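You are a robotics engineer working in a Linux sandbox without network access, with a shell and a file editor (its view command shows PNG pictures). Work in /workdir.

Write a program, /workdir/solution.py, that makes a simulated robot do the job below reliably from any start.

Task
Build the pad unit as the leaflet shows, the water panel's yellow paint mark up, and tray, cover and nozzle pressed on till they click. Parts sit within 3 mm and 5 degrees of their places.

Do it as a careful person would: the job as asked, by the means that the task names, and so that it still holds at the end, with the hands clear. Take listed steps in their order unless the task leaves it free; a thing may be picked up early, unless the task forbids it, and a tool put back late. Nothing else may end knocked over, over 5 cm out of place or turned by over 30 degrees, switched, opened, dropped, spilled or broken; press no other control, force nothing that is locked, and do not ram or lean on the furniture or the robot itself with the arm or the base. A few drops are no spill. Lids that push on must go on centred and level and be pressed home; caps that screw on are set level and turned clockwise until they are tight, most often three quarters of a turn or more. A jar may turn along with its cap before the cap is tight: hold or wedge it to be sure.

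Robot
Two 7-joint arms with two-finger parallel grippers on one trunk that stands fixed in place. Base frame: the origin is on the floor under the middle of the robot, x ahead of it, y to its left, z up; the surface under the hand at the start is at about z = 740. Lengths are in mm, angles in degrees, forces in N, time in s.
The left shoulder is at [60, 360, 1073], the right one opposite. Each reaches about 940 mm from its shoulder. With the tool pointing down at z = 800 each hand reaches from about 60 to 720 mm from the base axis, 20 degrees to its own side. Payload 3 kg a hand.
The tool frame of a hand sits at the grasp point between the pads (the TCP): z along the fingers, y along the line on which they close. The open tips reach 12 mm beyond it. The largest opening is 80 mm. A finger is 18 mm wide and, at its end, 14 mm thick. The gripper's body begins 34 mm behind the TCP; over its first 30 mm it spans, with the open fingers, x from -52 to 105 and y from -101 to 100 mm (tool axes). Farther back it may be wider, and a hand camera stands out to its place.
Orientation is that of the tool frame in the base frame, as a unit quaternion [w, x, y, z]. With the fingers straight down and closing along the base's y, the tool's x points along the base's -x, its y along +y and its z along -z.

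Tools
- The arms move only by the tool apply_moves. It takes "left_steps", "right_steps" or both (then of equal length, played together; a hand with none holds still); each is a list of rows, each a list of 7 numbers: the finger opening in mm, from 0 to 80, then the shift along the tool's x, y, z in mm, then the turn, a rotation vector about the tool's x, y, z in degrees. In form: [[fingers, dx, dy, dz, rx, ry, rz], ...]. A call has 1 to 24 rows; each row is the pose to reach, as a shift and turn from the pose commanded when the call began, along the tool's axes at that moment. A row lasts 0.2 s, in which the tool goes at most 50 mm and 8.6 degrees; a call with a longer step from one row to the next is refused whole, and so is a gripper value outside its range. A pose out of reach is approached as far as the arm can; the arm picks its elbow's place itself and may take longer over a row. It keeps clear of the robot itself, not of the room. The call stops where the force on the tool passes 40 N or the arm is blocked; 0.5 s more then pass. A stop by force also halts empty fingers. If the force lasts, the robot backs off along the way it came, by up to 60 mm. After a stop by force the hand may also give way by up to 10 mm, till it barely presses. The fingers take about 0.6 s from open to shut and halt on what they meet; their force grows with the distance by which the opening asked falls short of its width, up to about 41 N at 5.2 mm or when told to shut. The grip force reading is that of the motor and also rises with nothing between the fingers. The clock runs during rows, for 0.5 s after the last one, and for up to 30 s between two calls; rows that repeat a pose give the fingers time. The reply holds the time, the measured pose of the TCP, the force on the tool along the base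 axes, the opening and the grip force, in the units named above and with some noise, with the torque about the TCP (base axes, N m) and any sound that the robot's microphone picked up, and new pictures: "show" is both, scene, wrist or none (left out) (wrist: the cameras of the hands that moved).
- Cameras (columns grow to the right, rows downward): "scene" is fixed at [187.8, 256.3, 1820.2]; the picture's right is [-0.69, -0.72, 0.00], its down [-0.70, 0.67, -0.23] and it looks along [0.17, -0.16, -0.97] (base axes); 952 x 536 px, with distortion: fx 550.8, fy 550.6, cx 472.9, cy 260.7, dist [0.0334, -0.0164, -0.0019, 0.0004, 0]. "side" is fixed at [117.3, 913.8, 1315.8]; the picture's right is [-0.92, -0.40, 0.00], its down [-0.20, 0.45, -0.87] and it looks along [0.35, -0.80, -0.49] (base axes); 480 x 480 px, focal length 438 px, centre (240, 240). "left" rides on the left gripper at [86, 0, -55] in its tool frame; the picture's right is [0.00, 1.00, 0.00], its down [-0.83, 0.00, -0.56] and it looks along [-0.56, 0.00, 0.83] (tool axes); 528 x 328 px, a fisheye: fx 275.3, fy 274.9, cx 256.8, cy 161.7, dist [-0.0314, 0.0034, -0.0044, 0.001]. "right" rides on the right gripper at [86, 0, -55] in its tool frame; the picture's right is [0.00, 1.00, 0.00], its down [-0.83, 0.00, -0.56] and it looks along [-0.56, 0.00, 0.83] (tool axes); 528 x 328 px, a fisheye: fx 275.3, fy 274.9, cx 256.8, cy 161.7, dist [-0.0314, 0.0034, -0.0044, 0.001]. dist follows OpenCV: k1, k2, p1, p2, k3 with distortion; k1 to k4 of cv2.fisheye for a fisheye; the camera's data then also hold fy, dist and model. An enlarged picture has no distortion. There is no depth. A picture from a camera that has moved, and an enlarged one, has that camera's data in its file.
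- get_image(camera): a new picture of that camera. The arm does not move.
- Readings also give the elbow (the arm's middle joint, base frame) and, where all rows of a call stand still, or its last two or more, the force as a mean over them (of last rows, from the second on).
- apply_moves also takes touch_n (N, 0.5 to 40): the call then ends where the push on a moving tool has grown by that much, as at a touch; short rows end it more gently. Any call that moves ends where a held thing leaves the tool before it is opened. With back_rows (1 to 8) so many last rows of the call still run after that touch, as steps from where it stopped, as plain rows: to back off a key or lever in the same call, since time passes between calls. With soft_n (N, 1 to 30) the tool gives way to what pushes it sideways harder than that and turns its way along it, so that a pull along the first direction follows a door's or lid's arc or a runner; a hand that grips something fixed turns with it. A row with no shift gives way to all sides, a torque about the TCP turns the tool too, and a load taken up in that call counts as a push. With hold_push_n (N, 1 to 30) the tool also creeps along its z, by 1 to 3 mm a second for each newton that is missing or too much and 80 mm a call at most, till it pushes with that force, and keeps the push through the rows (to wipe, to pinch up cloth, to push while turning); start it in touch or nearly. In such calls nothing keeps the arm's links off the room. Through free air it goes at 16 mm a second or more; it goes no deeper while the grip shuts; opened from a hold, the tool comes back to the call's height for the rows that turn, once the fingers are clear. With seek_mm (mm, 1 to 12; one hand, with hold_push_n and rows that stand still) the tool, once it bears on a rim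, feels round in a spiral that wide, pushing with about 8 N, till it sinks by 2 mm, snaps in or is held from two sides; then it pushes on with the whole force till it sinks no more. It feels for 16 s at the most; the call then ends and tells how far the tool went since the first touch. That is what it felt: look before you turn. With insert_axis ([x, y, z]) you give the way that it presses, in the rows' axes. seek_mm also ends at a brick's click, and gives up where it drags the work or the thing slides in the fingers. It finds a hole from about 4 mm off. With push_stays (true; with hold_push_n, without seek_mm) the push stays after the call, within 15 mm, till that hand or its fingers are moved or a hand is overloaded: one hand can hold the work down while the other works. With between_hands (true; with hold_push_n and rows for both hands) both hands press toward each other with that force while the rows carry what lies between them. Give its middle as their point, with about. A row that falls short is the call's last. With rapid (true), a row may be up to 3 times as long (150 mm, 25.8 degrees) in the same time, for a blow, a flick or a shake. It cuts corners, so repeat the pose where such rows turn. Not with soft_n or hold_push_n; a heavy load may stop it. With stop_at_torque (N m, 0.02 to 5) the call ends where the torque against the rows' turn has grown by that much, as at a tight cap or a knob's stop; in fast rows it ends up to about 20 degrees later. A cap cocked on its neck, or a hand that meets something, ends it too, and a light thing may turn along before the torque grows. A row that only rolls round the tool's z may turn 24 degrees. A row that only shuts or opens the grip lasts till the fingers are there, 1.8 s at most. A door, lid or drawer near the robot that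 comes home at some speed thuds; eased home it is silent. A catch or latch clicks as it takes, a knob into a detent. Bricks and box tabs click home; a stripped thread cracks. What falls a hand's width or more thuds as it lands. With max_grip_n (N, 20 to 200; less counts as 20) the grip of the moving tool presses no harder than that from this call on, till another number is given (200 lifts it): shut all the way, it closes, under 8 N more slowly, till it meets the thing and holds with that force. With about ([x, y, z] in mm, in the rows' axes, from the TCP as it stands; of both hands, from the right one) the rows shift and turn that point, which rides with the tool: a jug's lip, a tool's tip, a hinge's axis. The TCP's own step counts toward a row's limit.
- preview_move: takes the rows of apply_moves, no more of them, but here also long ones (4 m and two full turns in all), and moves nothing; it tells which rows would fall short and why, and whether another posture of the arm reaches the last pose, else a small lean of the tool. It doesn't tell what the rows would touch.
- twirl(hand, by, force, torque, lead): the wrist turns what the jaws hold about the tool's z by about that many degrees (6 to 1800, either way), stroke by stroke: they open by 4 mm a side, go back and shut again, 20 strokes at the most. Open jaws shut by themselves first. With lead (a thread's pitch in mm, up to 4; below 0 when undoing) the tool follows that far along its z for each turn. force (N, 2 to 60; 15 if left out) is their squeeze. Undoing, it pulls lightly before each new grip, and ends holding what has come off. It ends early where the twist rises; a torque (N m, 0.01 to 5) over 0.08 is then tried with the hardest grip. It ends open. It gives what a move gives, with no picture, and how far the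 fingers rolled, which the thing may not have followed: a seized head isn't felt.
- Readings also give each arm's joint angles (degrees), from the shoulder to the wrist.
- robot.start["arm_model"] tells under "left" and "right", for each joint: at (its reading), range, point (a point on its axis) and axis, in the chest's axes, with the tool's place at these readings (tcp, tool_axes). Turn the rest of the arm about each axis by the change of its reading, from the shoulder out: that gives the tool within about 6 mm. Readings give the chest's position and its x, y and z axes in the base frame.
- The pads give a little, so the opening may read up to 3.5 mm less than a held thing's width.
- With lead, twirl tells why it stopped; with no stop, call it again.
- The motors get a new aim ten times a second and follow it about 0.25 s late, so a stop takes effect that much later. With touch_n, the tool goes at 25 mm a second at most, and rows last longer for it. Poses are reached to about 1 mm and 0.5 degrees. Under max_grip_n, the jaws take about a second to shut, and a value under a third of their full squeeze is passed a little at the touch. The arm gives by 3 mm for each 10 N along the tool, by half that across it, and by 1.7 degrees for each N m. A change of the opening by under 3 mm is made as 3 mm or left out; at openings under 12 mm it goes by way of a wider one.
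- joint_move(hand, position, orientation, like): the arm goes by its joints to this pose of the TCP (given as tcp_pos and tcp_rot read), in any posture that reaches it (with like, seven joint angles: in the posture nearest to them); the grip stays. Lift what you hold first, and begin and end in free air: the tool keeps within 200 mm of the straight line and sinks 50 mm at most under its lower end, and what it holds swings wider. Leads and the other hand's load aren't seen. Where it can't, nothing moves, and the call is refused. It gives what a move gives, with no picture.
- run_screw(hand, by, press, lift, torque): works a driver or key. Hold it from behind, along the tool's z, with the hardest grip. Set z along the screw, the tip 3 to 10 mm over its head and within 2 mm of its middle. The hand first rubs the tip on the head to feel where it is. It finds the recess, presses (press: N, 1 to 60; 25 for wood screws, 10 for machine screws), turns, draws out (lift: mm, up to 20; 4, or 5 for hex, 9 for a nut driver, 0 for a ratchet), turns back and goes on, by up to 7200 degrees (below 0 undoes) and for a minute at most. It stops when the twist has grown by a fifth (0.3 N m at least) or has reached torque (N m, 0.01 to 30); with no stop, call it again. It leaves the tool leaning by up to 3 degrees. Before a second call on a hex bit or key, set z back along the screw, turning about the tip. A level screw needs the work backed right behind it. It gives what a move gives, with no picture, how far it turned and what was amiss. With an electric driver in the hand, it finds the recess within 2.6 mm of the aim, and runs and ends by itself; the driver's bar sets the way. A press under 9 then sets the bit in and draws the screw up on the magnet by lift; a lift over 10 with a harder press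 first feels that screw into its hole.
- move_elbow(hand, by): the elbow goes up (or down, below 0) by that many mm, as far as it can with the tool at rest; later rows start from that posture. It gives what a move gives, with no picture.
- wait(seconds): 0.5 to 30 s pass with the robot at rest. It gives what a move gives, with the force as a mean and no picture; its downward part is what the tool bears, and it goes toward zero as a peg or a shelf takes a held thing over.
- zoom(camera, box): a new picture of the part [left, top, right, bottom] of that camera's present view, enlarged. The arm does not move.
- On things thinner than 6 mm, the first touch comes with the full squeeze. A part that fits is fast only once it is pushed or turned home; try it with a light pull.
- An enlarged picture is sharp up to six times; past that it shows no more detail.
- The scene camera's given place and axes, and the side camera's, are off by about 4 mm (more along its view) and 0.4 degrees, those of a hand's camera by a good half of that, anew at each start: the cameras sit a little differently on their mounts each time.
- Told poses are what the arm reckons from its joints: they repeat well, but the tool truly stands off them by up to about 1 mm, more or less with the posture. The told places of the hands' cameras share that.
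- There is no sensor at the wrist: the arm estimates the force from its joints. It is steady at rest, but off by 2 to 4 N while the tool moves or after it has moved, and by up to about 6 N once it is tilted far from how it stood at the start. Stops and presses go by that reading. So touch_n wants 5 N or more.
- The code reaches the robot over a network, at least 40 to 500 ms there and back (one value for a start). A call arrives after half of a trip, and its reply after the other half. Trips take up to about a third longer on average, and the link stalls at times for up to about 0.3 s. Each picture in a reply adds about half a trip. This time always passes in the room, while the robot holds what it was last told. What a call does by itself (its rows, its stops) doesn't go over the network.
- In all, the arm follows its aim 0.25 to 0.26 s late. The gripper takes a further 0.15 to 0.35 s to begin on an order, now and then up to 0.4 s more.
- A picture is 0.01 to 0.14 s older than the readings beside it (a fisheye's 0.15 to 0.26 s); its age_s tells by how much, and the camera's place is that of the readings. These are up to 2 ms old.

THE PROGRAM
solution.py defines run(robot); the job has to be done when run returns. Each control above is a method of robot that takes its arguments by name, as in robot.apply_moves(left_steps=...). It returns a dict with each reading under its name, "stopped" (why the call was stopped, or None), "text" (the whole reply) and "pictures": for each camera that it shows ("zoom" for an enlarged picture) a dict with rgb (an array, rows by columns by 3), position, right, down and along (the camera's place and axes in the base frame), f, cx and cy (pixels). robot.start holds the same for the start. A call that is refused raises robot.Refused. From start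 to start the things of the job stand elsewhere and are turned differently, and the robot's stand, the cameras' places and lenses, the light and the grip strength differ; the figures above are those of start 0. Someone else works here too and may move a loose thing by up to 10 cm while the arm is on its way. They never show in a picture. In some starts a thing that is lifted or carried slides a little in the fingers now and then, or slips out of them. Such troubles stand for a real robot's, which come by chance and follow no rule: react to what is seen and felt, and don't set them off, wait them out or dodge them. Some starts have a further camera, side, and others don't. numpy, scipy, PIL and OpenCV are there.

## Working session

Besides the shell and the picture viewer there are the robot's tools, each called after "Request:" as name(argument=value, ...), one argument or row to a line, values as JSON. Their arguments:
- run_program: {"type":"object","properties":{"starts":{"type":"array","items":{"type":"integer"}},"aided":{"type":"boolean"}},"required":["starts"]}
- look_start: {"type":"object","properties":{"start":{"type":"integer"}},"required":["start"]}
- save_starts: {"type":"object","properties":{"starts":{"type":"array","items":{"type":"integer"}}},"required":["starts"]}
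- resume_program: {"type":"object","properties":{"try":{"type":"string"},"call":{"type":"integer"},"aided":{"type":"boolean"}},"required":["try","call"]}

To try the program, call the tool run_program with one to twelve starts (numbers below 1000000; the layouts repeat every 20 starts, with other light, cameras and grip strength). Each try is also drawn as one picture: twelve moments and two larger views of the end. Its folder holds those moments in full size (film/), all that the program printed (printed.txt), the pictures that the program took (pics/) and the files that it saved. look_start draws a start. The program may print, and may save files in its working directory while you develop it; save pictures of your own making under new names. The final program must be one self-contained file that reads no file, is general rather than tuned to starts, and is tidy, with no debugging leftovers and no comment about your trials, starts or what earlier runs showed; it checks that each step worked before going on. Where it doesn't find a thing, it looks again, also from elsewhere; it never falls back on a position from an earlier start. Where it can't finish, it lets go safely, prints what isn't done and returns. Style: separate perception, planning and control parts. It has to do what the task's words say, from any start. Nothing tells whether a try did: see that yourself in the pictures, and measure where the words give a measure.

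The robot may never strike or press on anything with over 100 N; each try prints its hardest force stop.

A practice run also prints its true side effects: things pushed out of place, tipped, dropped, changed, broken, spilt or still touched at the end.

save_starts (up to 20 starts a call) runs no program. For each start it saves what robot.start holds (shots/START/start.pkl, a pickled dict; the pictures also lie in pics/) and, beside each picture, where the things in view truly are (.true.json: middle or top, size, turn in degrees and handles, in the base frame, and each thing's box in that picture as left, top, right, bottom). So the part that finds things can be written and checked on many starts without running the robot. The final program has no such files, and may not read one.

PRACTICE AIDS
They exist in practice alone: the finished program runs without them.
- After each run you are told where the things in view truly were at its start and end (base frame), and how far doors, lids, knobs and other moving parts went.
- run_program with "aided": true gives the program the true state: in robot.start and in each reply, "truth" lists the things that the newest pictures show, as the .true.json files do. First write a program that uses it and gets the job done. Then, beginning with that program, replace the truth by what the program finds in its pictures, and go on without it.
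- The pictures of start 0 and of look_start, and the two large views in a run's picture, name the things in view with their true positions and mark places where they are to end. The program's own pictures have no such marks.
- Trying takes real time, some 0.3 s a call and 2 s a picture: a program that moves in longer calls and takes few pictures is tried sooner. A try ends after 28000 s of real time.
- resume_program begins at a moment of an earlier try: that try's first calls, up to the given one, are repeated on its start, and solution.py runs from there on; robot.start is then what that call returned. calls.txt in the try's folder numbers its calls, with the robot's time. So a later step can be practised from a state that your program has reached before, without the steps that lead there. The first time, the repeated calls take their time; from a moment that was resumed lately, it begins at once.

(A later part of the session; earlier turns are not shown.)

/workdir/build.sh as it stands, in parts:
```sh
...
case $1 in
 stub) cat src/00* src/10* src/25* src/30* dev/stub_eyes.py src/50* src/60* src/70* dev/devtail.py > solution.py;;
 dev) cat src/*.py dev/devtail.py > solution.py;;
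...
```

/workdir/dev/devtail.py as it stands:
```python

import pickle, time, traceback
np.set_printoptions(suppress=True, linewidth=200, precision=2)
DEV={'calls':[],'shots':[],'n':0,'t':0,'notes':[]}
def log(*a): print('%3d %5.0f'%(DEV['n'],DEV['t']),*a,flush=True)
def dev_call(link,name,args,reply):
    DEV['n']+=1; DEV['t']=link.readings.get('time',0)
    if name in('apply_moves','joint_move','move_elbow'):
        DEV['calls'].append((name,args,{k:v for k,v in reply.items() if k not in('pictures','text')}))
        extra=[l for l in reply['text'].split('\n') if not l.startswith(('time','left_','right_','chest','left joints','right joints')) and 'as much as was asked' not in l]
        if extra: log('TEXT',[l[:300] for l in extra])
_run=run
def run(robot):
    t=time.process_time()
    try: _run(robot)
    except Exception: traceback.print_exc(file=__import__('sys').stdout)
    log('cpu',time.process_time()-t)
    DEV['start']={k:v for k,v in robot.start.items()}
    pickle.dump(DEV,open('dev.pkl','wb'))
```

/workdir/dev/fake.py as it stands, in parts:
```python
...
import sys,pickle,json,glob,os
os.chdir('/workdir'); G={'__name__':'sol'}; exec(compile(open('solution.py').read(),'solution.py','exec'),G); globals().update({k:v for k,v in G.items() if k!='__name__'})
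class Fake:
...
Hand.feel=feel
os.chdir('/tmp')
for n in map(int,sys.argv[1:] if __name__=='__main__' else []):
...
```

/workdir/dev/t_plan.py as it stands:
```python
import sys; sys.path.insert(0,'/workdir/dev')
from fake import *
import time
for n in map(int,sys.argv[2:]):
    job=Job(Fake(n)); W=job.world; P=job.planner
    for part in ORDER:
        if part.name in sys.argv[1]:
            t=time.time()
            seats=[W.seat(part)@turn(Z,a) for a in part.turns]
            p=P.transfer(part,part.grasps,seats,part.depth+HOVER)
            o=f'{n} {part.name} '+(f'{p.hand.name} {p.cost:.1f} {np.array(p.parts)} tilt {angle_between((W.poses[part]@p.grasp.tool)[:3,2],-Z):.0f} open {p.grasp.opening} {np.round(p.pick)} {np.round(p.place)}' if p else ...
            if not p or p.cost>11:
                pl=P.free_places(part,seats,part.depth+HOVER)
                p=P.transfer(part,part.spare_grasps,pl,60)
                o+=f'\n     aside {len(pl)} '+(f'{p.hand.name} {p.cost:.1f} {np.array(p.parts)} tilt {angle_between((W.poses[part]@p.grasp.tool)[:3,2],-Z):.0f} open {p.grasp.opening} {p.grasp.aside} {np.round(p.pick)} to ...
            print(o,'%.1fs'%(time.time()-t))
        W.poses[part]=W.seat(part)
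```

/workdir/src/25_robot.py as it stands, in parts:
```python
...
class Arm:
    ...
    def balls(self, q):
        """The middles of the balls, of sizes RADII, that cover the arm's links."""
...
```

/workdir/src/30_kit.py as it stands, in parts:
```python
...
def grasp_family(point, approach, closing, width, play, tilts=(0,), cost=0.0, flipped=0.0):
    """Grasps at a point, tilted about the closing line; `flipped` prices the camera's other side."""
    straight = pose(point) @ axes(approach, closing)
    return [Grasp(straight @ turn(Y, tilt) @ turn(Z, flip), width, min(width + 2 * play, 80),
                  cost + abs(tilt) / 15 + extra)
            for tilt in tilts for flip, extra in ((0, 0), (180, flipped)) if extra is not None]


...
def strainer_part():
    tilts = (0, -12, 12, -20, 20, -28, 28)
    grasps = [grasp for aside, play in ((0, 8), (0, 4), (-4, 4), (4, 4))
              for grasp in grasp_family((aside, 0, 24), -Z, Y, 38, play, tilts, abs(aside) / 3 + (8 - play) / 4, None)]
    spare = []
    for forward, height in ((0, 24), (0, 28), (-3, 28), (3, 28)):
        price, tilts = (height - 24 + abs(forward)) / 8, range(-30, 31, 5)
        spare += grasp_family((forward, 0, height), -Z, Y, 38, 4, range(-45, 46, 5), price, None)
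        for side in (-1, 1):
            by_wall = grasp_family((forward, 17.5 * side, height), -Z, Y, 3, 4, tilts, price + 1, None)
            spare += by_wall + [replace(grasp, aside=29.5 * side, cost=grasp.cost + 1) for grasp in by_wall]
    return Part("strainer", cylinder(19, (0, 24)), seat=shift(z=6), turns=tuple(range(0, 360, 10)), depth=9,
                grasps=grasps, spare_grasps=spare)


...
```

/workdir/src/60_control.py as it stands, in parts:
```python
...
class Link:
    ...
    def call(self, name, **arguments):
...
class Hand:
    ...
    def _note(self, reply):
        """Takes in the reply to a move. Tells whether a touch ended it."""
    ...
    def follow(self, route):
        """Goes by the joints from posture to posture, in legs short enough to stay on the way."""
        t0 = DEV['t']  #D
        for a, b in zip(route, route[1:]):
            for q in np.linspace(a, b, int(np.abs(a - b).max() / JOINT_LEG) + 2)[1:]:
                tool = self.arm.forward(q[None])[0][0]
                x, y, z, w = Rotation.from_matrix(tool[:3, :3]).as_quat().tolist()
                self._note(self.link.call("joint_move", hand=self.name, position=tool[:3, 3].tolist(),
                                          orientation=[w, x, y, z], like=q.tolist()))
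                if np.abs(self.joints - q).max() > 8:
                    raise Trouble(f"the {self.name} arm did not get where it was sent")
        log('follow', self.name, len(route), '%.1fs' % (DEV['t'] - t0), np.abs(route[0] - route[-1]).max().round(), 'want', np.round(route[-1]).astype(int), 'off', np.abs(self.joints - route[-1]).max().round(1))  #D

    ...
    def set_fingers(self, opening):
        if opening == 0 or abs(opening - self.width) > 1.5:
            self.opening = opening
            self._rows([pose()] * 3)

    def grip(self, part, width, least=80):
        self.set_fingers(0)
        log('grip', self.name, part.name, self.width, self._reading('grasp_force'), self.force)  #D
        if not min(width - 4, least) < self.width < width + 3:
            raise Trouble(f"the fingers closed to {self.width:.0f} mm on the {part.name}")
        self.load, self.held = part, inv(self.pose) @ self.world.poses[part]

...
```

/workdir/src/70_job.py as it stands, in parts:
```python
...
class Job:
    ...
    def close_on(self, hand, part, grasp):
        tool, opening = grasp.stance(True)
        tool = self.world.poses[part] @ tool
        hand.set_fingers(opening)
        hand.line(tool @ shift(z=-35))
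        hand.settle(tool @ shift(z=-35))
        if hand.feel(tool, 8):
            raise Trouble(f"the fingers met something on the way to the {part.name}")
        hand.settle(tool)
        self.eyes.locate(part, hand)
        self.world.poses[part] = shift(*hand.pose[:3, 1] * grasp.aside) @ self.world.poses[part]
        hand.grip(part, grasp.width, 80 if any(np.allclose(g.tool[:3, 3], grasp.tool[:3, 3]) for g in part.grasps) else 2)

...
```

Request:
run_program(
  starts=[0,8],
  aided=true,
)

```text
start 0: the program ran to its end; ended at 258 s after 181 calls; force stops 0; side effects: pad tray is still touched; picture: runs/017_start0/film.png
truly, at the start (base frame, mm): drain strainer middle [353.0, -117.0, 764.0], turned -45.0 degrees; short pad frame middle [429.0, 407.0, 780.0], turned -90.0 degrees; small water panel middle [430.0, -230.0, 878.0], turned -30.0 degrees; black water tray middle [323.0, 119.0, 777.0], turned 72.0 degrees; splash cover middle [455.0, 407.0, 765.0], turned 0.0 degrees; feed nozzle middle [475.0, -163.0, 762.0], turned -156.0 degrees; drain base middle [490.0, 85.0, 804.0], turned -90.0 degrees; pad kit board middle [430.0, 130.0, 761.0], turned -90.0 degrees; blue work t-shirt middle [658.0, -408.0, 788.0], its own corners (two of the hem, then the upper outer ends) [[649.0, -315.0, 749.0], [677.0, -418.0, 746.0], [528.0, -327.0, 756.0], [717.0, -339.0, 745.0]], the middle of its top edge [626.0, -517.0, 749.0], 12% lying open; white laundry tote middle [635.0, -416.0, 777.0], turned -180.0 degrees; pad leaflet middle [794.0, 247.0, 873.0], turned -97.0 degrees; red plug middle [524.0, 588.0, 747.0], turned -90.0 degrees
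truly, at the end (base frame, mm): drain strainer middle [490.0, 86.0, 770.0], turned -15.0 degrees; short pad frame middle [489.0, 85.0, 933.0], turned -90.0 degrees; small water panel middle [489.0, 85.0, 938.0], turned 90.0 degrees; black water tray middle [284.0, 103.0, 970.0], turned -12.0 degrees; splash cover middle [455.0, 407.0, 765.0], turned 0.0 degrees; feed nozzle middle [475.0, -163.0, 762.0], turned -156.0 degrees; pad kit board middle [430.0, 130.0, 761.0], turned -90.0 degrees; drain base middle [490.0, 85.0, 804.0], turned -90.0 degrees
 [62 21  0 91  0 68 62] off 2.4
114   159 grip left panel 40.7 41.3 [-0.1  0.  -1.5]
116   161    true-believed panel [ 0.3  0.1 -0.4] 29.0 90 [832.0, 1085.0]
120   168 follow left 4 6.4s 89.0 want [ -6 -22   0 133  88  95  70] off 0.2
120   168 view right [ 44.2  -44.8    1.75 132.29   0.95  63.73   0.57]
122   171 follow right 2 3.7s 72.0 want [ 44 -45   2 132   1  64   1] off 1.3
124   171    true-believed panel [-0.9 -0.2 -0.2] 90.0 0 [1123.0, 1370.0]
128   175    true-believed panel [-0.2  0.8 -0.9] 90.0 0 [1095.0, 1342.0]
132   185    true-believed panel [-0.5 -0.1  0.1] 90.0 0 [926.0, 1173.0]
132   185 second (np.float64(3.5), array([  0.,   0., 113., 127., 127.,   0.]), array([ 46.,  12.,   0.,  77.,  -0.,  90., -44.]))
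134   188 follow right 2 3.6s 57.0 want [ 46  12   0  77   0  90 -44] off 1.0
145   204 grip right panel 40.7 41.4 [ 0.5  0.4 -0.6]
149   216 down True [ 0.6 -0.4  0.4  0.2  0.1 -0.1] False
151   216    true-believed panel [-1.4  0.6 -0.4] 90.0 0 [815.0, 1061.0]
155   220    true-believed panel [-1.  0.  0.] 90.0 0 [815.0, 1061.0]
157   224 follow left 2 3.8s 77.0 want [-28 -32   0 131   0  81 -28] off 0.4
160   229 follow right 2 3.8s 71.0 want [-28 -32   0 131   0  81 -28] off 0.4
162   230 plan tray ('right', '4.9', array([0.  , 2.08, 2.77]), array([   0.,   20.,    1.,  127., -127.,    0.]), 80, array([  12.,   21.,   48.,  131.,  -25.,   37., -173.]), array([ 47.,  13.,   0.,  86.,  -0.,  81., -43.]))
166   238 follow right 4 7.4s 146.0 want [  12   21   48  131  -25   37 -173] off 0.3
177   252 grip right tray 69.9 41.2 [-0.1 -0.2  0.2]
179   255    true-believed tray [-0.4  0.1 -0.3] 72.0 0 [832.0, 882.0]
Traceback (most recent call last):
  File "solution.py", line 1004, in run
    try: _run(robot)
         ~~~~^^^^^^^
  File "solution.py", line 989, in run
    Job(robot).run()
    ~~~~~~~~~~~~~~^^
  File "solution.py", line 979, in run
    self.mount(part)
    ~~~~~~~~~~^^^^^^
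  File "solution.py", line 941, in mount
    self.travel(hand, shift(z=part.depth + HOVER) @ seat @ inv(hand.held), plan.place)
    ~~~~~~~~~~~^^^^^^^^^^^^^^^^^^^^^^^^^^^^^^^^^^^^^^^^^^^^^^^^^^^^^^^^^^^^^^^^^^^^^^^
  File "solution.py", line 856, in travel
    hand.follow(self.planner.route(hand, q[0]))
    ~~~~~~~~~~~^^^^^^^^^^^^^^^^^^^^^^^^^^^^^^^^
  File "solution.py", line 791, in follow
    raise Trouble(f"the {self.name} arm did not get where it was sent")
<run_path>.Trouble: the right arm did not get where it was sent
181   258 cpu 8.439548621

start 8: the program ran to its end; ended at 162 s after 96 calls; force stops 0; side effects: none; picture: runs/017_start8/film.png
truly, at the start (base frame, mm): drain strainer middle [564.0, -323.0, 764.0], turned 104.0 degrees; short pad frame middle [529.0, 257.0, 780.0], turned -90.0 degrees; small water panel middle [530.0, -380.0, 878.0], turned -34.0 degrees; black water tray middle [430.0, -65.0, 777.0], turned -90.0 degrees; splash cover middle [555.0, 257.0, 765.0], turned 0.0 degrees; feed nozzle middle [473.0, -232.0, 762.0], turned 66.0 degrees; drain base middle [590.0, -65.0, 804.0], turned -90.0 degrees; pad leaflet middle [841.0, 179.0, 873.0], turned -97.0 degrees; pad kit board middle [530.0, -20.0, 761.0], turned -90.0 degrees
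truly, at the end (base frame, mm): drain strainer middle [485.0, -284.0, 773.0], turned 90.0 degrees; short pad frame middle [530.0, 257.0, 780.0], turned -90.0 degrees; small water panel middle [530.0, -380.0, 878.0], turned -37.0 degrees; black water tray middle [430.0, -65.0, 777.0], turned -90.0 degrees; splash cover middle [555.0, 257.0, 765.0], turned 0.0 degrees; feed nozzle middle [473.0, -232.0, 762.0], turned 66.0 degrees; drain base middle [590.0, -65.0, 804.0], turned -90.0 degrees; pad kit board middle [530.0, -20.0, 761.0], turned -90.0 degrees; white laundry tote middle [735.0, -566.0, 777.0], turned -180.0 degrees; blue work t-shirt middle [758.0, -558.0, 788.0], its own corners (two of the hem, then the upper outer ends) [[749.0, -465.0, 749.0], [777.0, -569.0, 746.0], [628.0, -478.0, 756.0], [817.0, -489.0, 745.0]], the middle of its top edge [725.0, -667.0, 749.0], 12% lying open
), array([-18.,   3.,  28., 110., 110., -30.]), array([ 410., -300.,  752.,    0.,    0.,   45.]))
 60   102 follow left 3 6.4s 105.0 want [ 54  49   1  85  39  26 -68] off 0.8
 68   113 grip left strainer 0.0 32.0 [-1.9  2.3 -3.2]
 72   121 follow left 3 5.0s 100.0 want [ 76  46 -15  99  -9   9  33] off 0.1
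 77   130 MOVED strainer [ 410. -300.  744.] {'name': 'drain strainer', 'centre': [547.0, -326.0, 764.0], 'size': [38.0, 38.0, 24.0], 'yaw': 75.0, 'tilt': 0, 'foot_top_z': [752.0, 776.0]}
 78   130 plan strainer None
 78   130 aside strainer ('left', np.float64(12.2), array([-18.,   3.,  28., 110., 110., -30.]), array([ 410., -300.,  752.,    0.,    0.,   45.]))
 83   142 follow left 3 6.4s 103.0 want [ 54  49   1  86  40  26 -68] off 0.8
 94   158 grip left strainer 2.2 37.9 [-0.8  0.2  2.6]
 96   162 TEXT ['stopped (left hand): the held thing left the tool; the commanded pose is now the measured one']
Traceback (most recent call last):
  File "solution.py", line 1004, in run
    try: _run(robot)
         ~~~~^^^^^^^
  File "solution.py", line 989, in run
    Job(robot).run()
    ~~~~~~~~~~~~~~^^
  File "solution.py", line 979, in run
    self.mount(part)
    ~~~~~~~~~~^^^^^^
  File "solution.py", line 935, in mount
    plan = self.take(part)
  File "solution.py", line 908, in take
    if (not plan or plan.cost > 11) and self.move_aside(part, seats, part.depth - stop + HOVER, plan):
                                        ~~~~~~~~~~~~~~~^^^^^^^^^^^^^^^^^^^^^^^^^^^^^^^^^^^^^^^^^^^^^^
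  File "solution.py", line 924, in move_aside
    self.travel(hand, shift(z=60) @ plan.target @ inv(hand.held), plan.place)
    ~~~~~~~~~~~^^^^^^^^^^^^^^^^^^^^^^^^^^^^^^^^^^^^^^^^^^^^^^^^^^^^^^^^^^^^^^
  File "solution.py", line 856, in travel
    hand.follow(self.planner.route(hand, q[0]))
    ~~~~~~~~~~~^^^^^^^^^^^^^^^^^^^^^^^^^^^^^^^^
  File "solution.py", line 788, in follow
    self._note(self.link.call("joint_move", hand=self.name, position=tool[:3, 3].tolist(),
    ~~~~~~~~~~^^^^^^^^^^^^^^^^^^^^^^^^^^^^^^^^^^^^^^^^^^^^^^^^^^^^^^^^^^^^^^^^^^^^^^^^^^^^
  File "solution.py", line 767, in _note
    raise Trouble(f"the {self.name} hand was stopped: {stopped}")
<run_path>.Trouble: the left hand was stopped: stopped (left hand): the held thing left the tool; the commanded pose is now the measured one
 96   162 cpu 12.522284903
```

```bash
cd /workdir && cut -c1-220 runs/017_start0/printed.txt | head -70; echo; cut -c1-220 runs/017_start8/printed.txt | head -50; tail -5 runs/017_start0/calls.txt | cut -c1-400; ls -la runs/017_start0
```

```text
  3     5 follow left 2 2.5s 38.0 want [-28 -32   0 131   0  81 -28] off 0.3
  6    10 follow right 2 2.0s 47.0 want [-28 -32   0 131   0  81 -28] off 0.4
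  8    10 plan strainer ('left', '5.2', array([0.  , 2.56, 2.69]), array([  0.,   0.,  24.,  90., 156.,   0.]), 54, array([ 58.,  21.,   0., 125.,  -0.,  33.,  -2.]), array([ 33.,  19.,   0., 135.,  -0.,  26.,   3.]))
 11    19 follow left 3 9.7s 86.0 want [ 58  21   0 125   0  33  -2] off 2.3
 20    32 grip left strainer 35.5 40.2 [-0.5  1.8  0.6]
 22    34    true-believed strainer [ 0.2  0.2 -0.1] -45.0 0 [832.0, 856.0]
 24    37 follow left 3 2.8s 23.0 want [ 33  19   0 135   0  25   3] off 0.5
 24    37 view right [ 88.23  24.73   0.03 135.47 -88.65  81.19 -20.04]
 29    46 follow right 4 8.5s 116.0 want [ 88  25   0 135 -89  81 -20] off 2.0
 31    46    true-believed strainer [0.5 0.3 0.2] -15.0 0 [802.0, 826.0]
 37    52    true-believed strainer [ 0.  -0.   0.4] -16.0 0 [774.0, 798.0]
 38    54 down True [ 0.4 -0.5 -0.1  0.1  0.3 -0.3] False
 40    54    true-believed strainer [0.3 0.2 0.1] -16.0 0 [758.0, 782.0]
 44    58    true-believed strainer [0. 1. 0.] -16.0 0 [758.0, 782.0]
 48    66 follow right 4 8.1s 114.0 want [-28 -32   0 131   0  81 -28] off 0.2
 51    70 follow left 3 4.3s 60.0 want [-28 -32   0 131   0  81 -28] off 0.3
 53    72 plan frame ('right', '5.7', array([0.  , 2.4 , 3.31]), array([ -23., -128.,  112.,  127.,    0.,  127.]), 40.3, array([  61.,   44.,    0.,   81.,   -0.,   55., -119.]), array([  55.,    2.,    0.,  150., -122.
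 56    79 follow right 3 7.3s 91.0 want [  61   44    0   81    0   55 -119] off 3.2
 68    96 grip right frame 12.2 40.9 [ 0.3 -0.9  0.1]
 70    98    true-believed frame [-1.1  1.2 -0.1] -90.0 90 [831.0, 889.0]
 74   105 follow right 4 7.1s 119.0 want [  55    2    0  150 -122   74  -24] off 0.8
 74   105 view left [ 24.29 -45.83   0.32 144.87   5.38  68.13 -21.93]
 76   108 follow left 2 3.2s 52.0 want [ 24 -46   0 145   5  68 -22] off 0.3
 78   108    true-believed frame [-2.   1.6 -0.5] -90.0 1 [869.0, 1181.0]
 84   114    true-believed frame [-2.5  0.7 -1.1] -89.0 1 [840.0, 1152.0]
 85   119 down True [ 1.2  0.7  1.2  0.1 -0.1  0. ] False
 87   119    true-believed frame [-1.9  0.5 -0.2] -90.0 0 [779.0, 1088.0]
 91   124    true-believed frame [-1.  0.  0.] -90.0 0 [779.0, 1088.0]
 93   127 follow left 2 3.3s 52.0 want [-28 -32   0 131   0  81 -28] off 0.3
 97   134 follow right 3 7.4s 112.0 want [-28 -32   0 131   0  81 -28] off 0.3
 99   136 plan panel ('left', '7.3', array([0.  , 1.73, 5.55]), array([   0., -106.,   60.,  -69.,  -69.,  -69.]), 69, array([62., 21.,  0., 91., -0., 68., 62.]), array([ -6., -21.,  -0., 132.,  88.,  96.,  69.]))
102   143 follow left 3 7.1s 90.0 want [62 21  0 91  0 68 62] off 2.4
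114   159 grip left panel 40.7 41.3 [-0.1  0.  -1.5]
116   161    true-believed panel [ 0.3  0.1 -0.4] 29.0 90 [832.0, 1085.0]
120   168 follow left 4 6.4s 89.0 want [ -6 -22   0 133  88  95  70] off 0.2
120   168 view right [ 44.2  -44.8    1.75 132.29   0.95  63.73   0.57]
122   171 follow right 2 3.7s 72.0 want [ 44 -45   2 132   1  64   1] off 1.3
124   171    true-believed panel [-0.9 -0.2 -0.2] 90.0 0 [1123.0, 1370.0]
128   175    true-believed panel [-0.2  0.8 -0.9] 90.0 0 [1095.0, 1342.0]
132   185    true-believed panel [-0.5 -0.1  0.1] 90.0 0 [926.0, 1173.0]
132   185 second (np.float64(3.5), array([  0.,   0., 113., 127., 127.,   0.]), array([ 46.,  12.,   0.,  77.,  -0.,  90., -44.]))
134   188 follow right 2 3.6s 57.0 want [ 46  12   0  77   0  90 -44] off 1.0
145   204 grip right panel 40.7 41.4 [ 0.5  0.4 -0.6]
149   216 down True [ 0.6 -0.4  0.4  0.2  0.1 -0.1] False
151   216    true-believed panel [-1.4  0.6 -0.4] 90.0 0 [815.0, 1061.0]
155   220    true-believed panel [-1.  0.  0.] 90.0 0 [815.0, 1061.0]
157   224 follow left 2 3.8s 77.0 want [-28 -32   0 131   0  81 -28] off 0.4
160   229 follow right 2 3.8s 71.0 want [-28 -32   0 131   0  81 -28] off 0.4
162   230 plan tray ('right', '4.9', array([0.  , 2.08, 2.77]), array([   0.,   20.,    1.,  127., -127.,    0.]), 80, array([  12.,   21.,   48.,  131.,  -25.,   37., -173.]), array([ 47.,  13.,   0.,  86.,  -0.,  81., 
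166   238 follow right 4 7.4s 146.0 want [  12   21   48  131  -25   37 -173] off 0.3
177   252 grip right tray 69.9 41.2 [-0.1 -0.2  0.2]
179   255    true-believed tray [-0.4  0.1 -0.3] 72.0 0 [832.0, 882.0]
Traceback (most recent call last):
  File "solution.py", line 1004, in run
    try: _run(robot)
         ~~~~^^^^^^^
  File "solution.py", line 989, in run
    Job(robot).run()
    ~~~~~~~~~~~~~~^^
  File "solution.py", line 979, in run
    self.mount(part)
    ~~~~~~~~~~^^^^^^
  File "solution.py", line 941, in mount
    self.travel(hand, shift(z=part.depth + HOVER) @ seat @ inv(hand.held), plan.place)
    ~~~~~~~~~~~^^^^^^^^^^^^^^^^^^^^^^^^^^^^^^^^^^^^^^^^^^^^^^^^^^^^^^^^^^^^^^^^^^^^^^^
  File "solution.py", line 856, in travel
    hand.follow(self.planner.route(hand, q[0]))
    ~~~~~~~~~~~^^^^^^^^^^^^^^^^^^^^^^^^^^^^^^^^
  File "solution.py", line 791, in follow
    raise Trouble(f"the {self.name} arm did not get where it was sent")

  4     5 follow left 2 3.3s 53.0 want [-28 -32   0 131   0  81 -28] off 0.2
  7    10 follow right 2 2.6s 39.0 want [-28 -32   0 131   0  81 -28] off 0.2
  9    10 plan strainer None
  9    10 aside strainer ('left', np.float64(11.4), array([-18.,   3.,  28., 113., 113., -25.]), array([ 410., -300.,  752.,    0.,    0.,   45.]))
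 13    20 follow left 4 10.3s 83.0 want [ 53  51   0  80  28  32 -58] off 0.7
 22    33 grip left strainer 0.0 31.6 [-1.8  1.1 -2.4]
 25    39 follow left 2 4.0s 93.0 want [ 68  45  -5  96 -17  17  35] off 0.3
 30    48 MOVED strainer [ 410. -300.  744.] {'name': 'drain strainer', 'centre': [556.0, -326.0, 764.0], 'size': [38.0, 38.0, 24.0], 'yaw': 87.0, 'tilt': 0, 'foot_top_z': [752.0, 776.0]}
 31    48 plan strainer None
 31    48 aside strainer ('left', np.float64(12.3), array([-18.,   3.,  28., 113., 113., -25.]), array([ 410., -300.,  752.,    0.,    0.,   45.]))
 35    59 follow left 3 5.3s 95.0 want [ 54  51   0  80  28  31 -58] off 0.6
 46    74 grip left strainer 0.0 31.4 [-1.9  0.9 -1. ]
 49    81 follow left 2 3.9s 92.0 want [ 67  45  -5  96 -17  17  35] off 0.5
 54    90 MOVED strainer [ 411. -300.  744.] {'name': 'drain strainer', 'centre': [548.0, -327.0, 764.0], 'size': [38.0, 38.0, 24.0], 'yaw': 76.0, 'tilt': 0, 'foot_top_z': [752.0, 776.0]}
 55    90 plan strainer None
 55    90 aside strainer ('left', np.float64(12.5), array([-18.,   3.,  28., 110., 110., -30.]), array([ 410., -300.,  752.,    0.,    0.,   45.]))
 60   102 follow left 3 6.4s 105.0 want [ 54  49   1  85  39  26 -68] off 0.8
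 68   113 grip left strainer 0.0 32.0 [-1.9  2.3 -3.2]
 72   121 follow left 3 5.0s 100.0 want [ 76  46 -15  99  -9   9  33] off 0.1
 77   130 MOVED strainer [ 410. -300.  744.] {'name': 'drain strainer', 'centre': [547.0, -326.0, 764.0], 'size': [38.0, 38.0, 24.0], 'yaw': 75.0, 'tilt': 0, 'foot_top_z': [752.0, 776.0]}
 78   130 plan strainer None
 78   130 aside strainer ('left', np.float64(12.2), array([-18.,   3.,  28., 110., 110., -30.]), array([ 410., -300.,  752.,    0.,    0.,   45.]))
 83   142 follow left 3 6.4s 103.0 want [ 54  49   1  86  40  26 -68] off 0.8
 94   158 grip left strainer 2.2 37.9 [-0.8  0.2  2.6]
 96   162 TEXT ['stopped (left hand): the held thing left the tool; the commanded pose is now the measured one']
Traceback (most recent call last):
  File "solution.py", line 1004, in run
    try: _run(robot)
         ~~~~^^^^^^^
  File "solution.py", line 989, in run
    Job(robot).run()
    ~~~~~~~~~~~~~~^^
  File "solution.py", line 979, in run
    self.mount(part)
    ~~~~~~~~~~^^^^^^
  File "solution.py", line 935, in mount
    plan = self.take(part)
  File "solution.py", line 908, in take
    if (not plan or plan.cost > 11) and self.move_aside(part, seats, part.depth - stop + HOVER, plan):
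                                        ~~~~~~~~~~~~~~~^^^^^^^^^^^^^^^^^^^^^^^^^^^^^^^^^^^^^^^^^^^^^^
  File "solution.py", line 924, in move_aside
    self.travel(hand, shift(z=60) @ plan.target @ inv(hand.held), plan.place)
    ~~~~~~~~~~~^^^^^^^^^^^^^^^^^^^^^^^^^^^^^^^^^^^^^^^^^^^^^^^^^^^^^^^^^^^^^^
  File "solution.py", line 856, in travel
    hand.follow(self.planner.route(hand, q[0]))
    ~~~~~~~~~~~^^^^^^^^^^^^^^^^^^^^^^^^^^^^^^^^
  File "solution.py", line 788, in follow
    self._note(self.link.call("joint_move", hand=self.name, position=tool[:3, 3].tolist(),
    ~~~~~~~~~~^^^^^^^^^^^^^^^^^^^^^^^^^^^^^^^^^^^^^^^^^^^^^^^^^^^^^^^^^^^^^^^^^^^^^^^^^^^^
177 252.4 s apply_moves
178 254.7 s apply_moves
179 254.8 s zoom
180 256.7 s joint_move
181 258.4 s joint_move
total 44668
drwxr-xr-x  4 agent agent     4096 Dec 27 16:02 .
drwxr-xr-x 19 agent agent     4096 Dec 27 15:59 ..
-rw-r--r--  1 agent agent     3785 Jan  1  1970 calls.txt
-rw-r--r--  1 agent agent 44201498 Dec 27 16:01 dev.pkl
drwxr-xr-x  2 agent agent     4096 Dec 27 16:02 film
-rw-r--r--  1 agent agent  1453594 Jan  1  1970 film.png
drwxr-xr-x  2 agent agent     4096 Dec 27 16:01 pics
-rw-r--r--  1 agent agent     5260 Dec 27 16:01 printed.txt
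-rw-r--r--  1 agent agent    50241 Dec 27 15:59 solution.py
```

View /workdir/runs/017_start0/film.png

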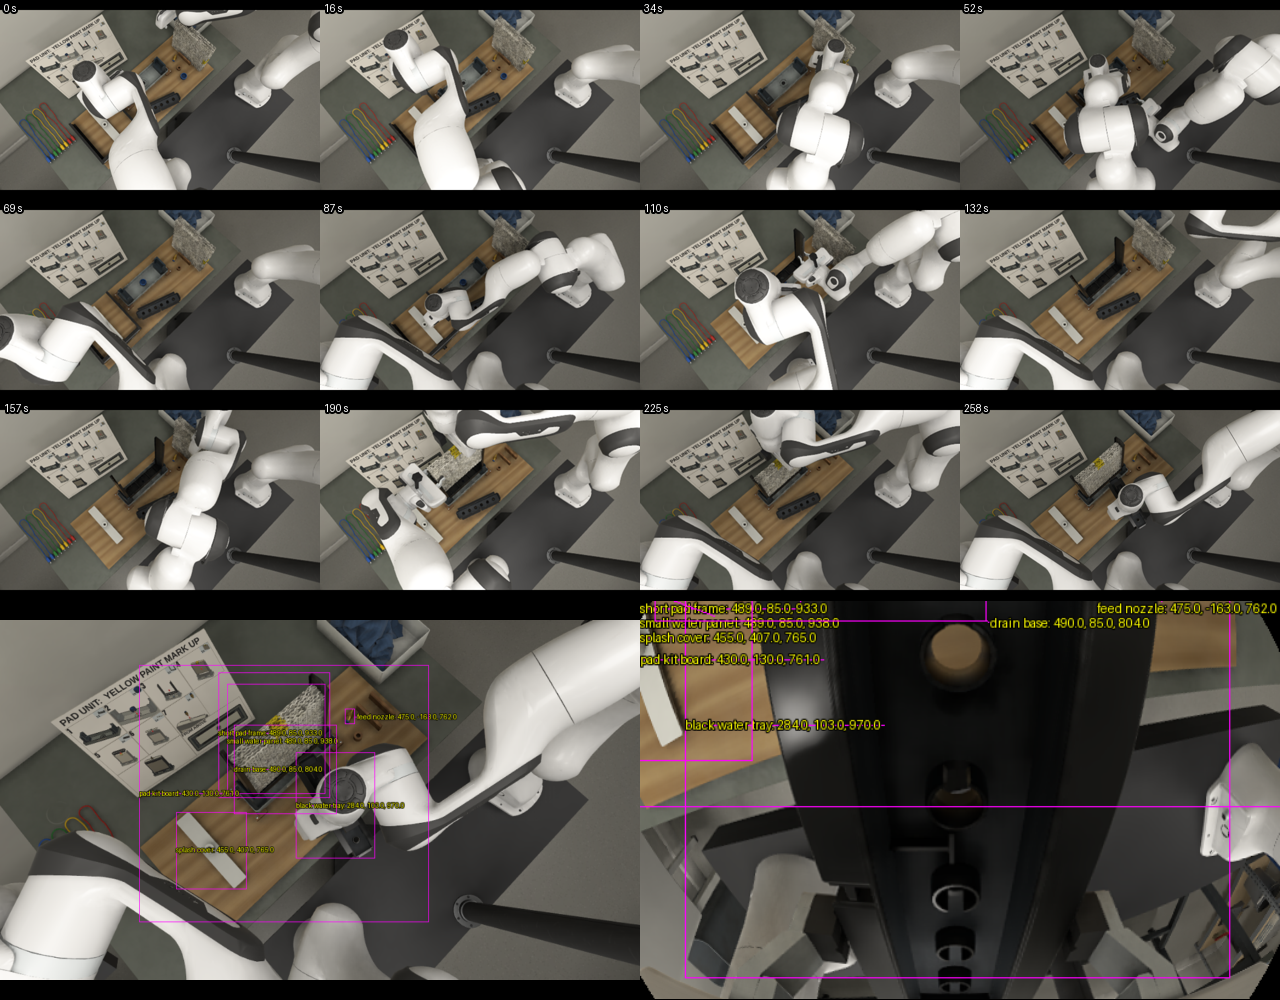

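```bash
cd /workdir && cat > dev/sheet.py <<'E'
import sys,pickle,cv2,numpy as np
# sheet.py run pattern cols size gamma
D=pickle.load(open(f'/workdir/runs/{sys.argv[1]}/dev.pkl','rb')); pat=sys.argv[2]; cols=int(sys.argv[3]); size=int(sys.argv[4]); g=float(sys.argv[5]) if len(sys.argv)>5 else 1
ims=[]
for i,s in enumerate(D['shots']):
    if (pat[0].isdigit() and str(i) in pat.split(',')) or (not pat[0].isdigit() and (pat=='all' or pat in s['tag'])):
        im=s['pic']['rgb'][...,::-1]; im=(255*(im/255.)**g).astype(np.uint8); k=size/max(im.shape[:2]); im=cv2.resize(im,None,fx=k,fy=k,interpolation=cv2.INTER_AREA)
        t=np.zeros((size,size,3),np.uint8); t[:im.shape[0],:im.shape[1]]=im[:size,:size]
        cv2.putText(t,f"{i} {s['tag']} {s['cam']} n{s['n']} f{s['pic']['f']:.0f}",(3,14),0,.45,(0,255,255),1); ims.append(t)
while len(ims)%cols: ims.append(np.zeros_like(ims[0]))
cv2.imwrite('/workdir/v/m.png',np.vstack([np.hstack(ims[i:i+cols]) for i in range(0,len(ims),cols)]))
E
python dev/sheet.py 017_start8 strainer 4 400 0.8; python - <<'E'
import pickle,numpy as np
np.set_printoptions(suppress=True,precision=1,linewidth=200)
D=pickle.load(open('/workdir/runs/017_start0/dev.pkl','rb'))
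for n,a,r in D['calls']:
    if n=='joint_move':
        d=np.array(r[a['hand']+'_joint angles'])-a['like']
        if np.abs(d).max()>2: print(np.array(a['like']),d,np.array(r[a['hand']+'_tcp_pos'])-a['position'])
E
```

```text
[ 58.4  14.3   0.1 124.8  -0.   41.   -1.5] [-2.  -0.1  1.9  0.1 -0.7 -0.2  0.5] [-0.1  0.3 -0.2]
[ 58.4  21.2   0.  125.3  -0.   33.5  -1.5] [-2.3 -0.2  2.2  0.3 -1.4 -0.2  0.9] [-0.1  0.8  0.4]
[ 63.3 -26.3   4.1 158.6 -59.4  89.2 -28.4] [-2.1 -0.2  2.1  0.2  0.3 -0.9 -0.4] [ 0.2 -0.  -0. ]
[ 87.8 -18.7  -0.3 165.5 -87.3  81.4 -33.6] [-3.1  0.2  3.2 -0.1  0.4 -0.8 -0.3] [-0.2  0.4 -0.3]
[ 88.2  24.7   0.  135.5 -88.6  81.2 -20. ] [-2.   0.1  2.   0.  -0.6  0.6  0.1] [ 0.2  0.  -0.7]
[ 19.7   0.2   0.4 111.3  -0.4  68.5 -69.7] [-4.  -0.   4.   0.1 -0.2 -0.1  0. ] [ 0.1 -1.3 -0.3]
[  67.2   32.     0.9   92.    -0.6   56.  -111.7] [-2.2 -0.1  2.6  0.2 -1.6 -0.2  0.7] [-0.2 -0.2  0.5]
[  61.3   43.9    0.    81.1   -0.    55.  -118.6] [-2.3 -0.1  3.2  0.3 -2.5 -0.3  1.2] [-0.7  0.   0. ]
[ 55.1 -15.2  14.1 154.  -86.7  96.1 -32.6] [ 3.8 -0.2 -3.7  0.1 -0.4  0.4 -0.1] [-0.2 -0.6  0.5]
[62.3 20.1  0.  83.4 -0.  76.5 62.3] [-1.7 -0.2  2.1  0.4 -0.8  0.   0.3] [-1.1  1.   0. ]
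[62.3 21.2  0.  90.5 -0.  68.3 62.3] [-2.1  0.1  2.4 -0.  -1.   0.   0.3] [ 0.5  0.2 -0.5]
[  12.1  -18.7   43.8  154.4    6.3   45.8 -139.2] [ 2.3  0.8 -2.4 -0.  -1.7  0.   1.2] [-0.1  0.  -0.1]
[ 34.8   1.2  32.6 128.4  -4.9  54.5 -97.4] [-9.7  0.1  9.7  0.  -0.3  0.1  0.1] [-0.1 -0.5  0.3]
```

View /workdir/v/m.png

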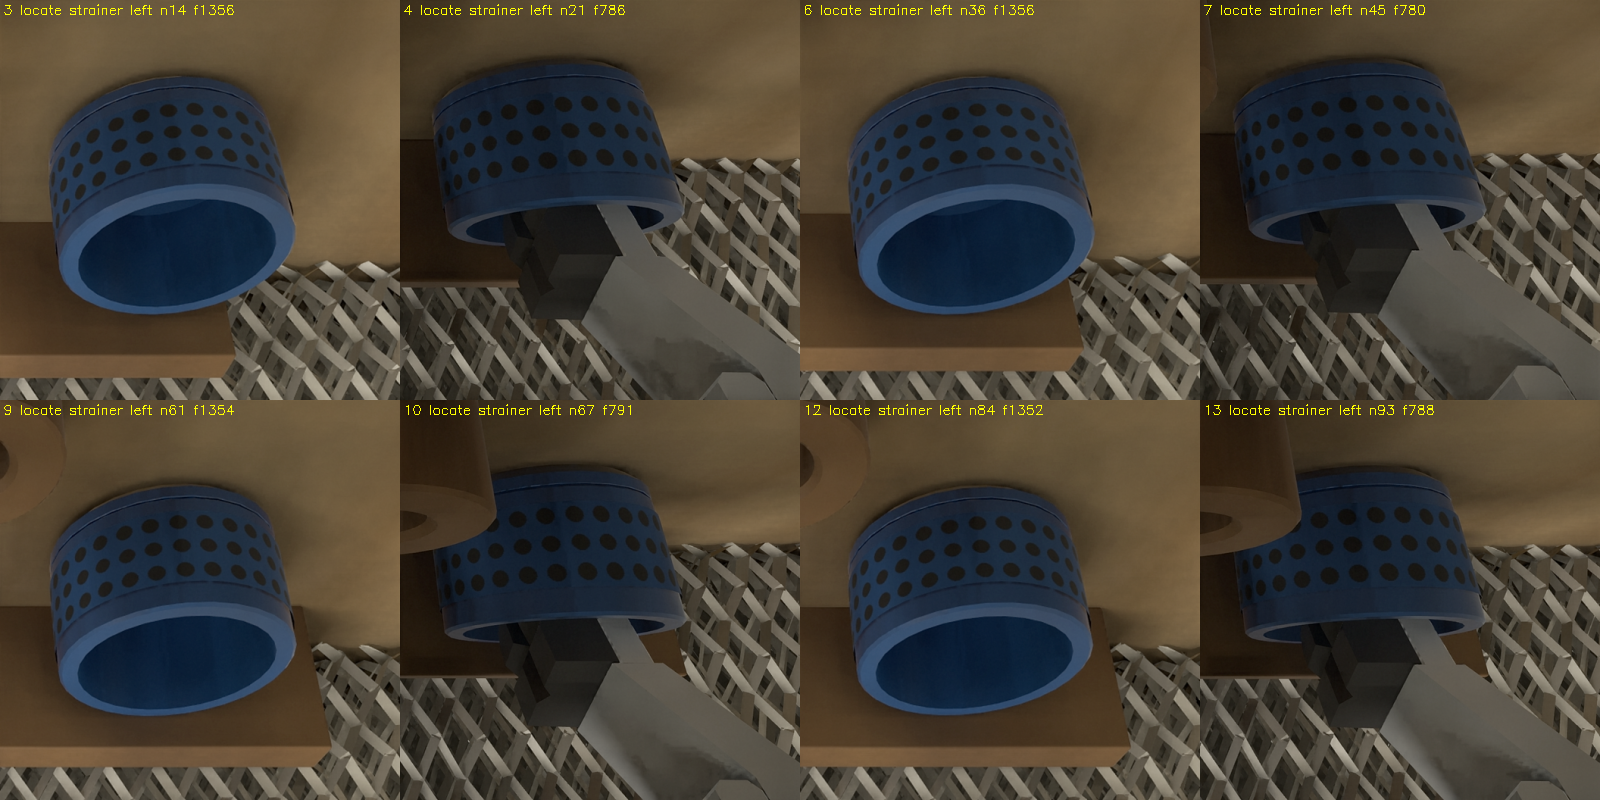

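```bash
cd /workdir && df -h . | tail -1 && python - <<'E'
p='src/30_kit.py'; s=open(p).read()
s=s.replace('''    for forward, height in ((0, 24), (0, 28), (-3, 28), (3, 28)):
        price, tilts = (height - 24 + abs(forward)) / 8, range(-30, 31, 5)
        spare += grasp_family((forward, 0, height), -Z, Y, 38, 4, range(-45, 46, 5), price, None)
        for side in (-1, 1):
            by_wall = grasp_family((forward, 17.5 * side, height), -Z, Y, 3, 4, tilts, price + 1, None)
            spare += by_wall + [replace(grasp, aside=29.5 * side, cost=grasp.cost + 1) for grasp in by_wall]
''','''    for forward in (0, -2, 2):
        spare += grasp_family((2 * forward, 0, 24), -Z, Y, 38, 4, range(-45, 46, 5), abs(forward) / 3, None)
        for side in (-1, 1):
            by_wall = grasp_family((forward, 16 * side, 23), -Z, Y, 5, 3, range(-25, 26, 5), 1 + abs(forward) / 3, None)
            spare += by_wall + [replace(grasp, aside=31 * side, cost=grasp.cost + 1) for grasp in by_wall]
''')
open(p,'w').write(s)
p='src/60_control.py'; s=open(p).read()
s=s.replace("if np.abs(self.joints - q).max() > 8:","if np.abs(np.diff(self.arm.balls(np.array([q, self.joints])), axis=0)).max() > 30:")
s=s.replace('''        self.set_fingers(0)
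        log(''','''        openings = [*np.arange(self.width - 4, max(width + 2, 12), -4.0), 0, 0, 0]
        self.opening = 0
        self._note(self.link.call("apply_moves", **{f"{self.name}_steps": [[float(w), *[0] * 6] for w in openings]}))
        log(''')
open(p,'w').write(s)
p='src/70_job.py'; s=open(p).read()
s=s.replace("grasp.tool[:3, 3]) for g in part.grasps) else 2)","grasp.tool[:3, 3]) for g in part.grasps) else 1)")
open(p,'w').write(s)
p='dev/devtail.py'; s=open(p).read()
s=s.replace("def log(*a): print('%3d %5.0f'%(DEV['n'],DEV['t']),*a,flush=True)","""LOG=open('log.txt','w')
def log(*a): print('%3d %5.0f'%(DEV['n'],DEV['t']),*a,flush=True,file=LOG)""")
s=s.replace("except Exception: traceback.print_exc(file=__import__('sys').stdout)","except Exception as e: traceback.print_exc(file=LOG); print('EXC',repr(e))")
open(p,'w').write(s)
E
./build.sh stub; sed -i "s#^os.chdir('/workdir'); G=#os.chdir('/workdir'); G=#" dev/fake.py; sed -i "s#^os.chdir('/tmp')#os.chdir('/tmp'); G['LOG']=sys.stdout#" dev/fake.py; export OMP_NUM_THREADS=1; python dev/t_plan.py strainer 4 9 > /tmp/a & python dev/t_plan.py strainer 8 11 > /tmp/b; wait; cat /tmp/a /tmp/b; rm -f log.txt
```

```text
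/dev/vda        252G  1.8G   80G   3% /
1010 solution.py
4 strainer None
     aside 56 left 11.3 [4.  4.5 2.8] tilt 20 open 11 -31 [ 53.  55.   7.  73.   3.  34. -26.] to [-120. -280.] 4.2s
9 strainer left 15.2 [ 0.8  10.73  3.63] tilt 12 open 54 [ 59.  52.   0.  75.   3.  42. -13.] [  46.   37.    0.  103.   17.   44. -117.]
     aside 64 left 9.1 [1.67 3.8  3.6 ] tilt 10 open 11 0.0 [ 60.  53.   0.  72.   2.  45. -11.] to [-120. -120.] 5.3s
8 strainer None
     aside 64 left 11.8 [3.67 4.73 3.42] tilt 25 open 11 -31 [ 53.  52.   0.  79.  28.  32. -58.] to [-120. -280.] 3.7s
11 strainer left 13.1 [3.67 4.7  4.71] tilt 20 open 46 [ 63.  33.   1. 111.  31.  23. -64.] [  37.   29.    0.  118.   30.   42. -127.]
     aside 56 left 9.6 [1.67 4.79 3.18] tilt 25 open 46 0.0 [ 64.  33.   1. 112.  45.  20. -77.] to [-120. -280.] 3.0s
```

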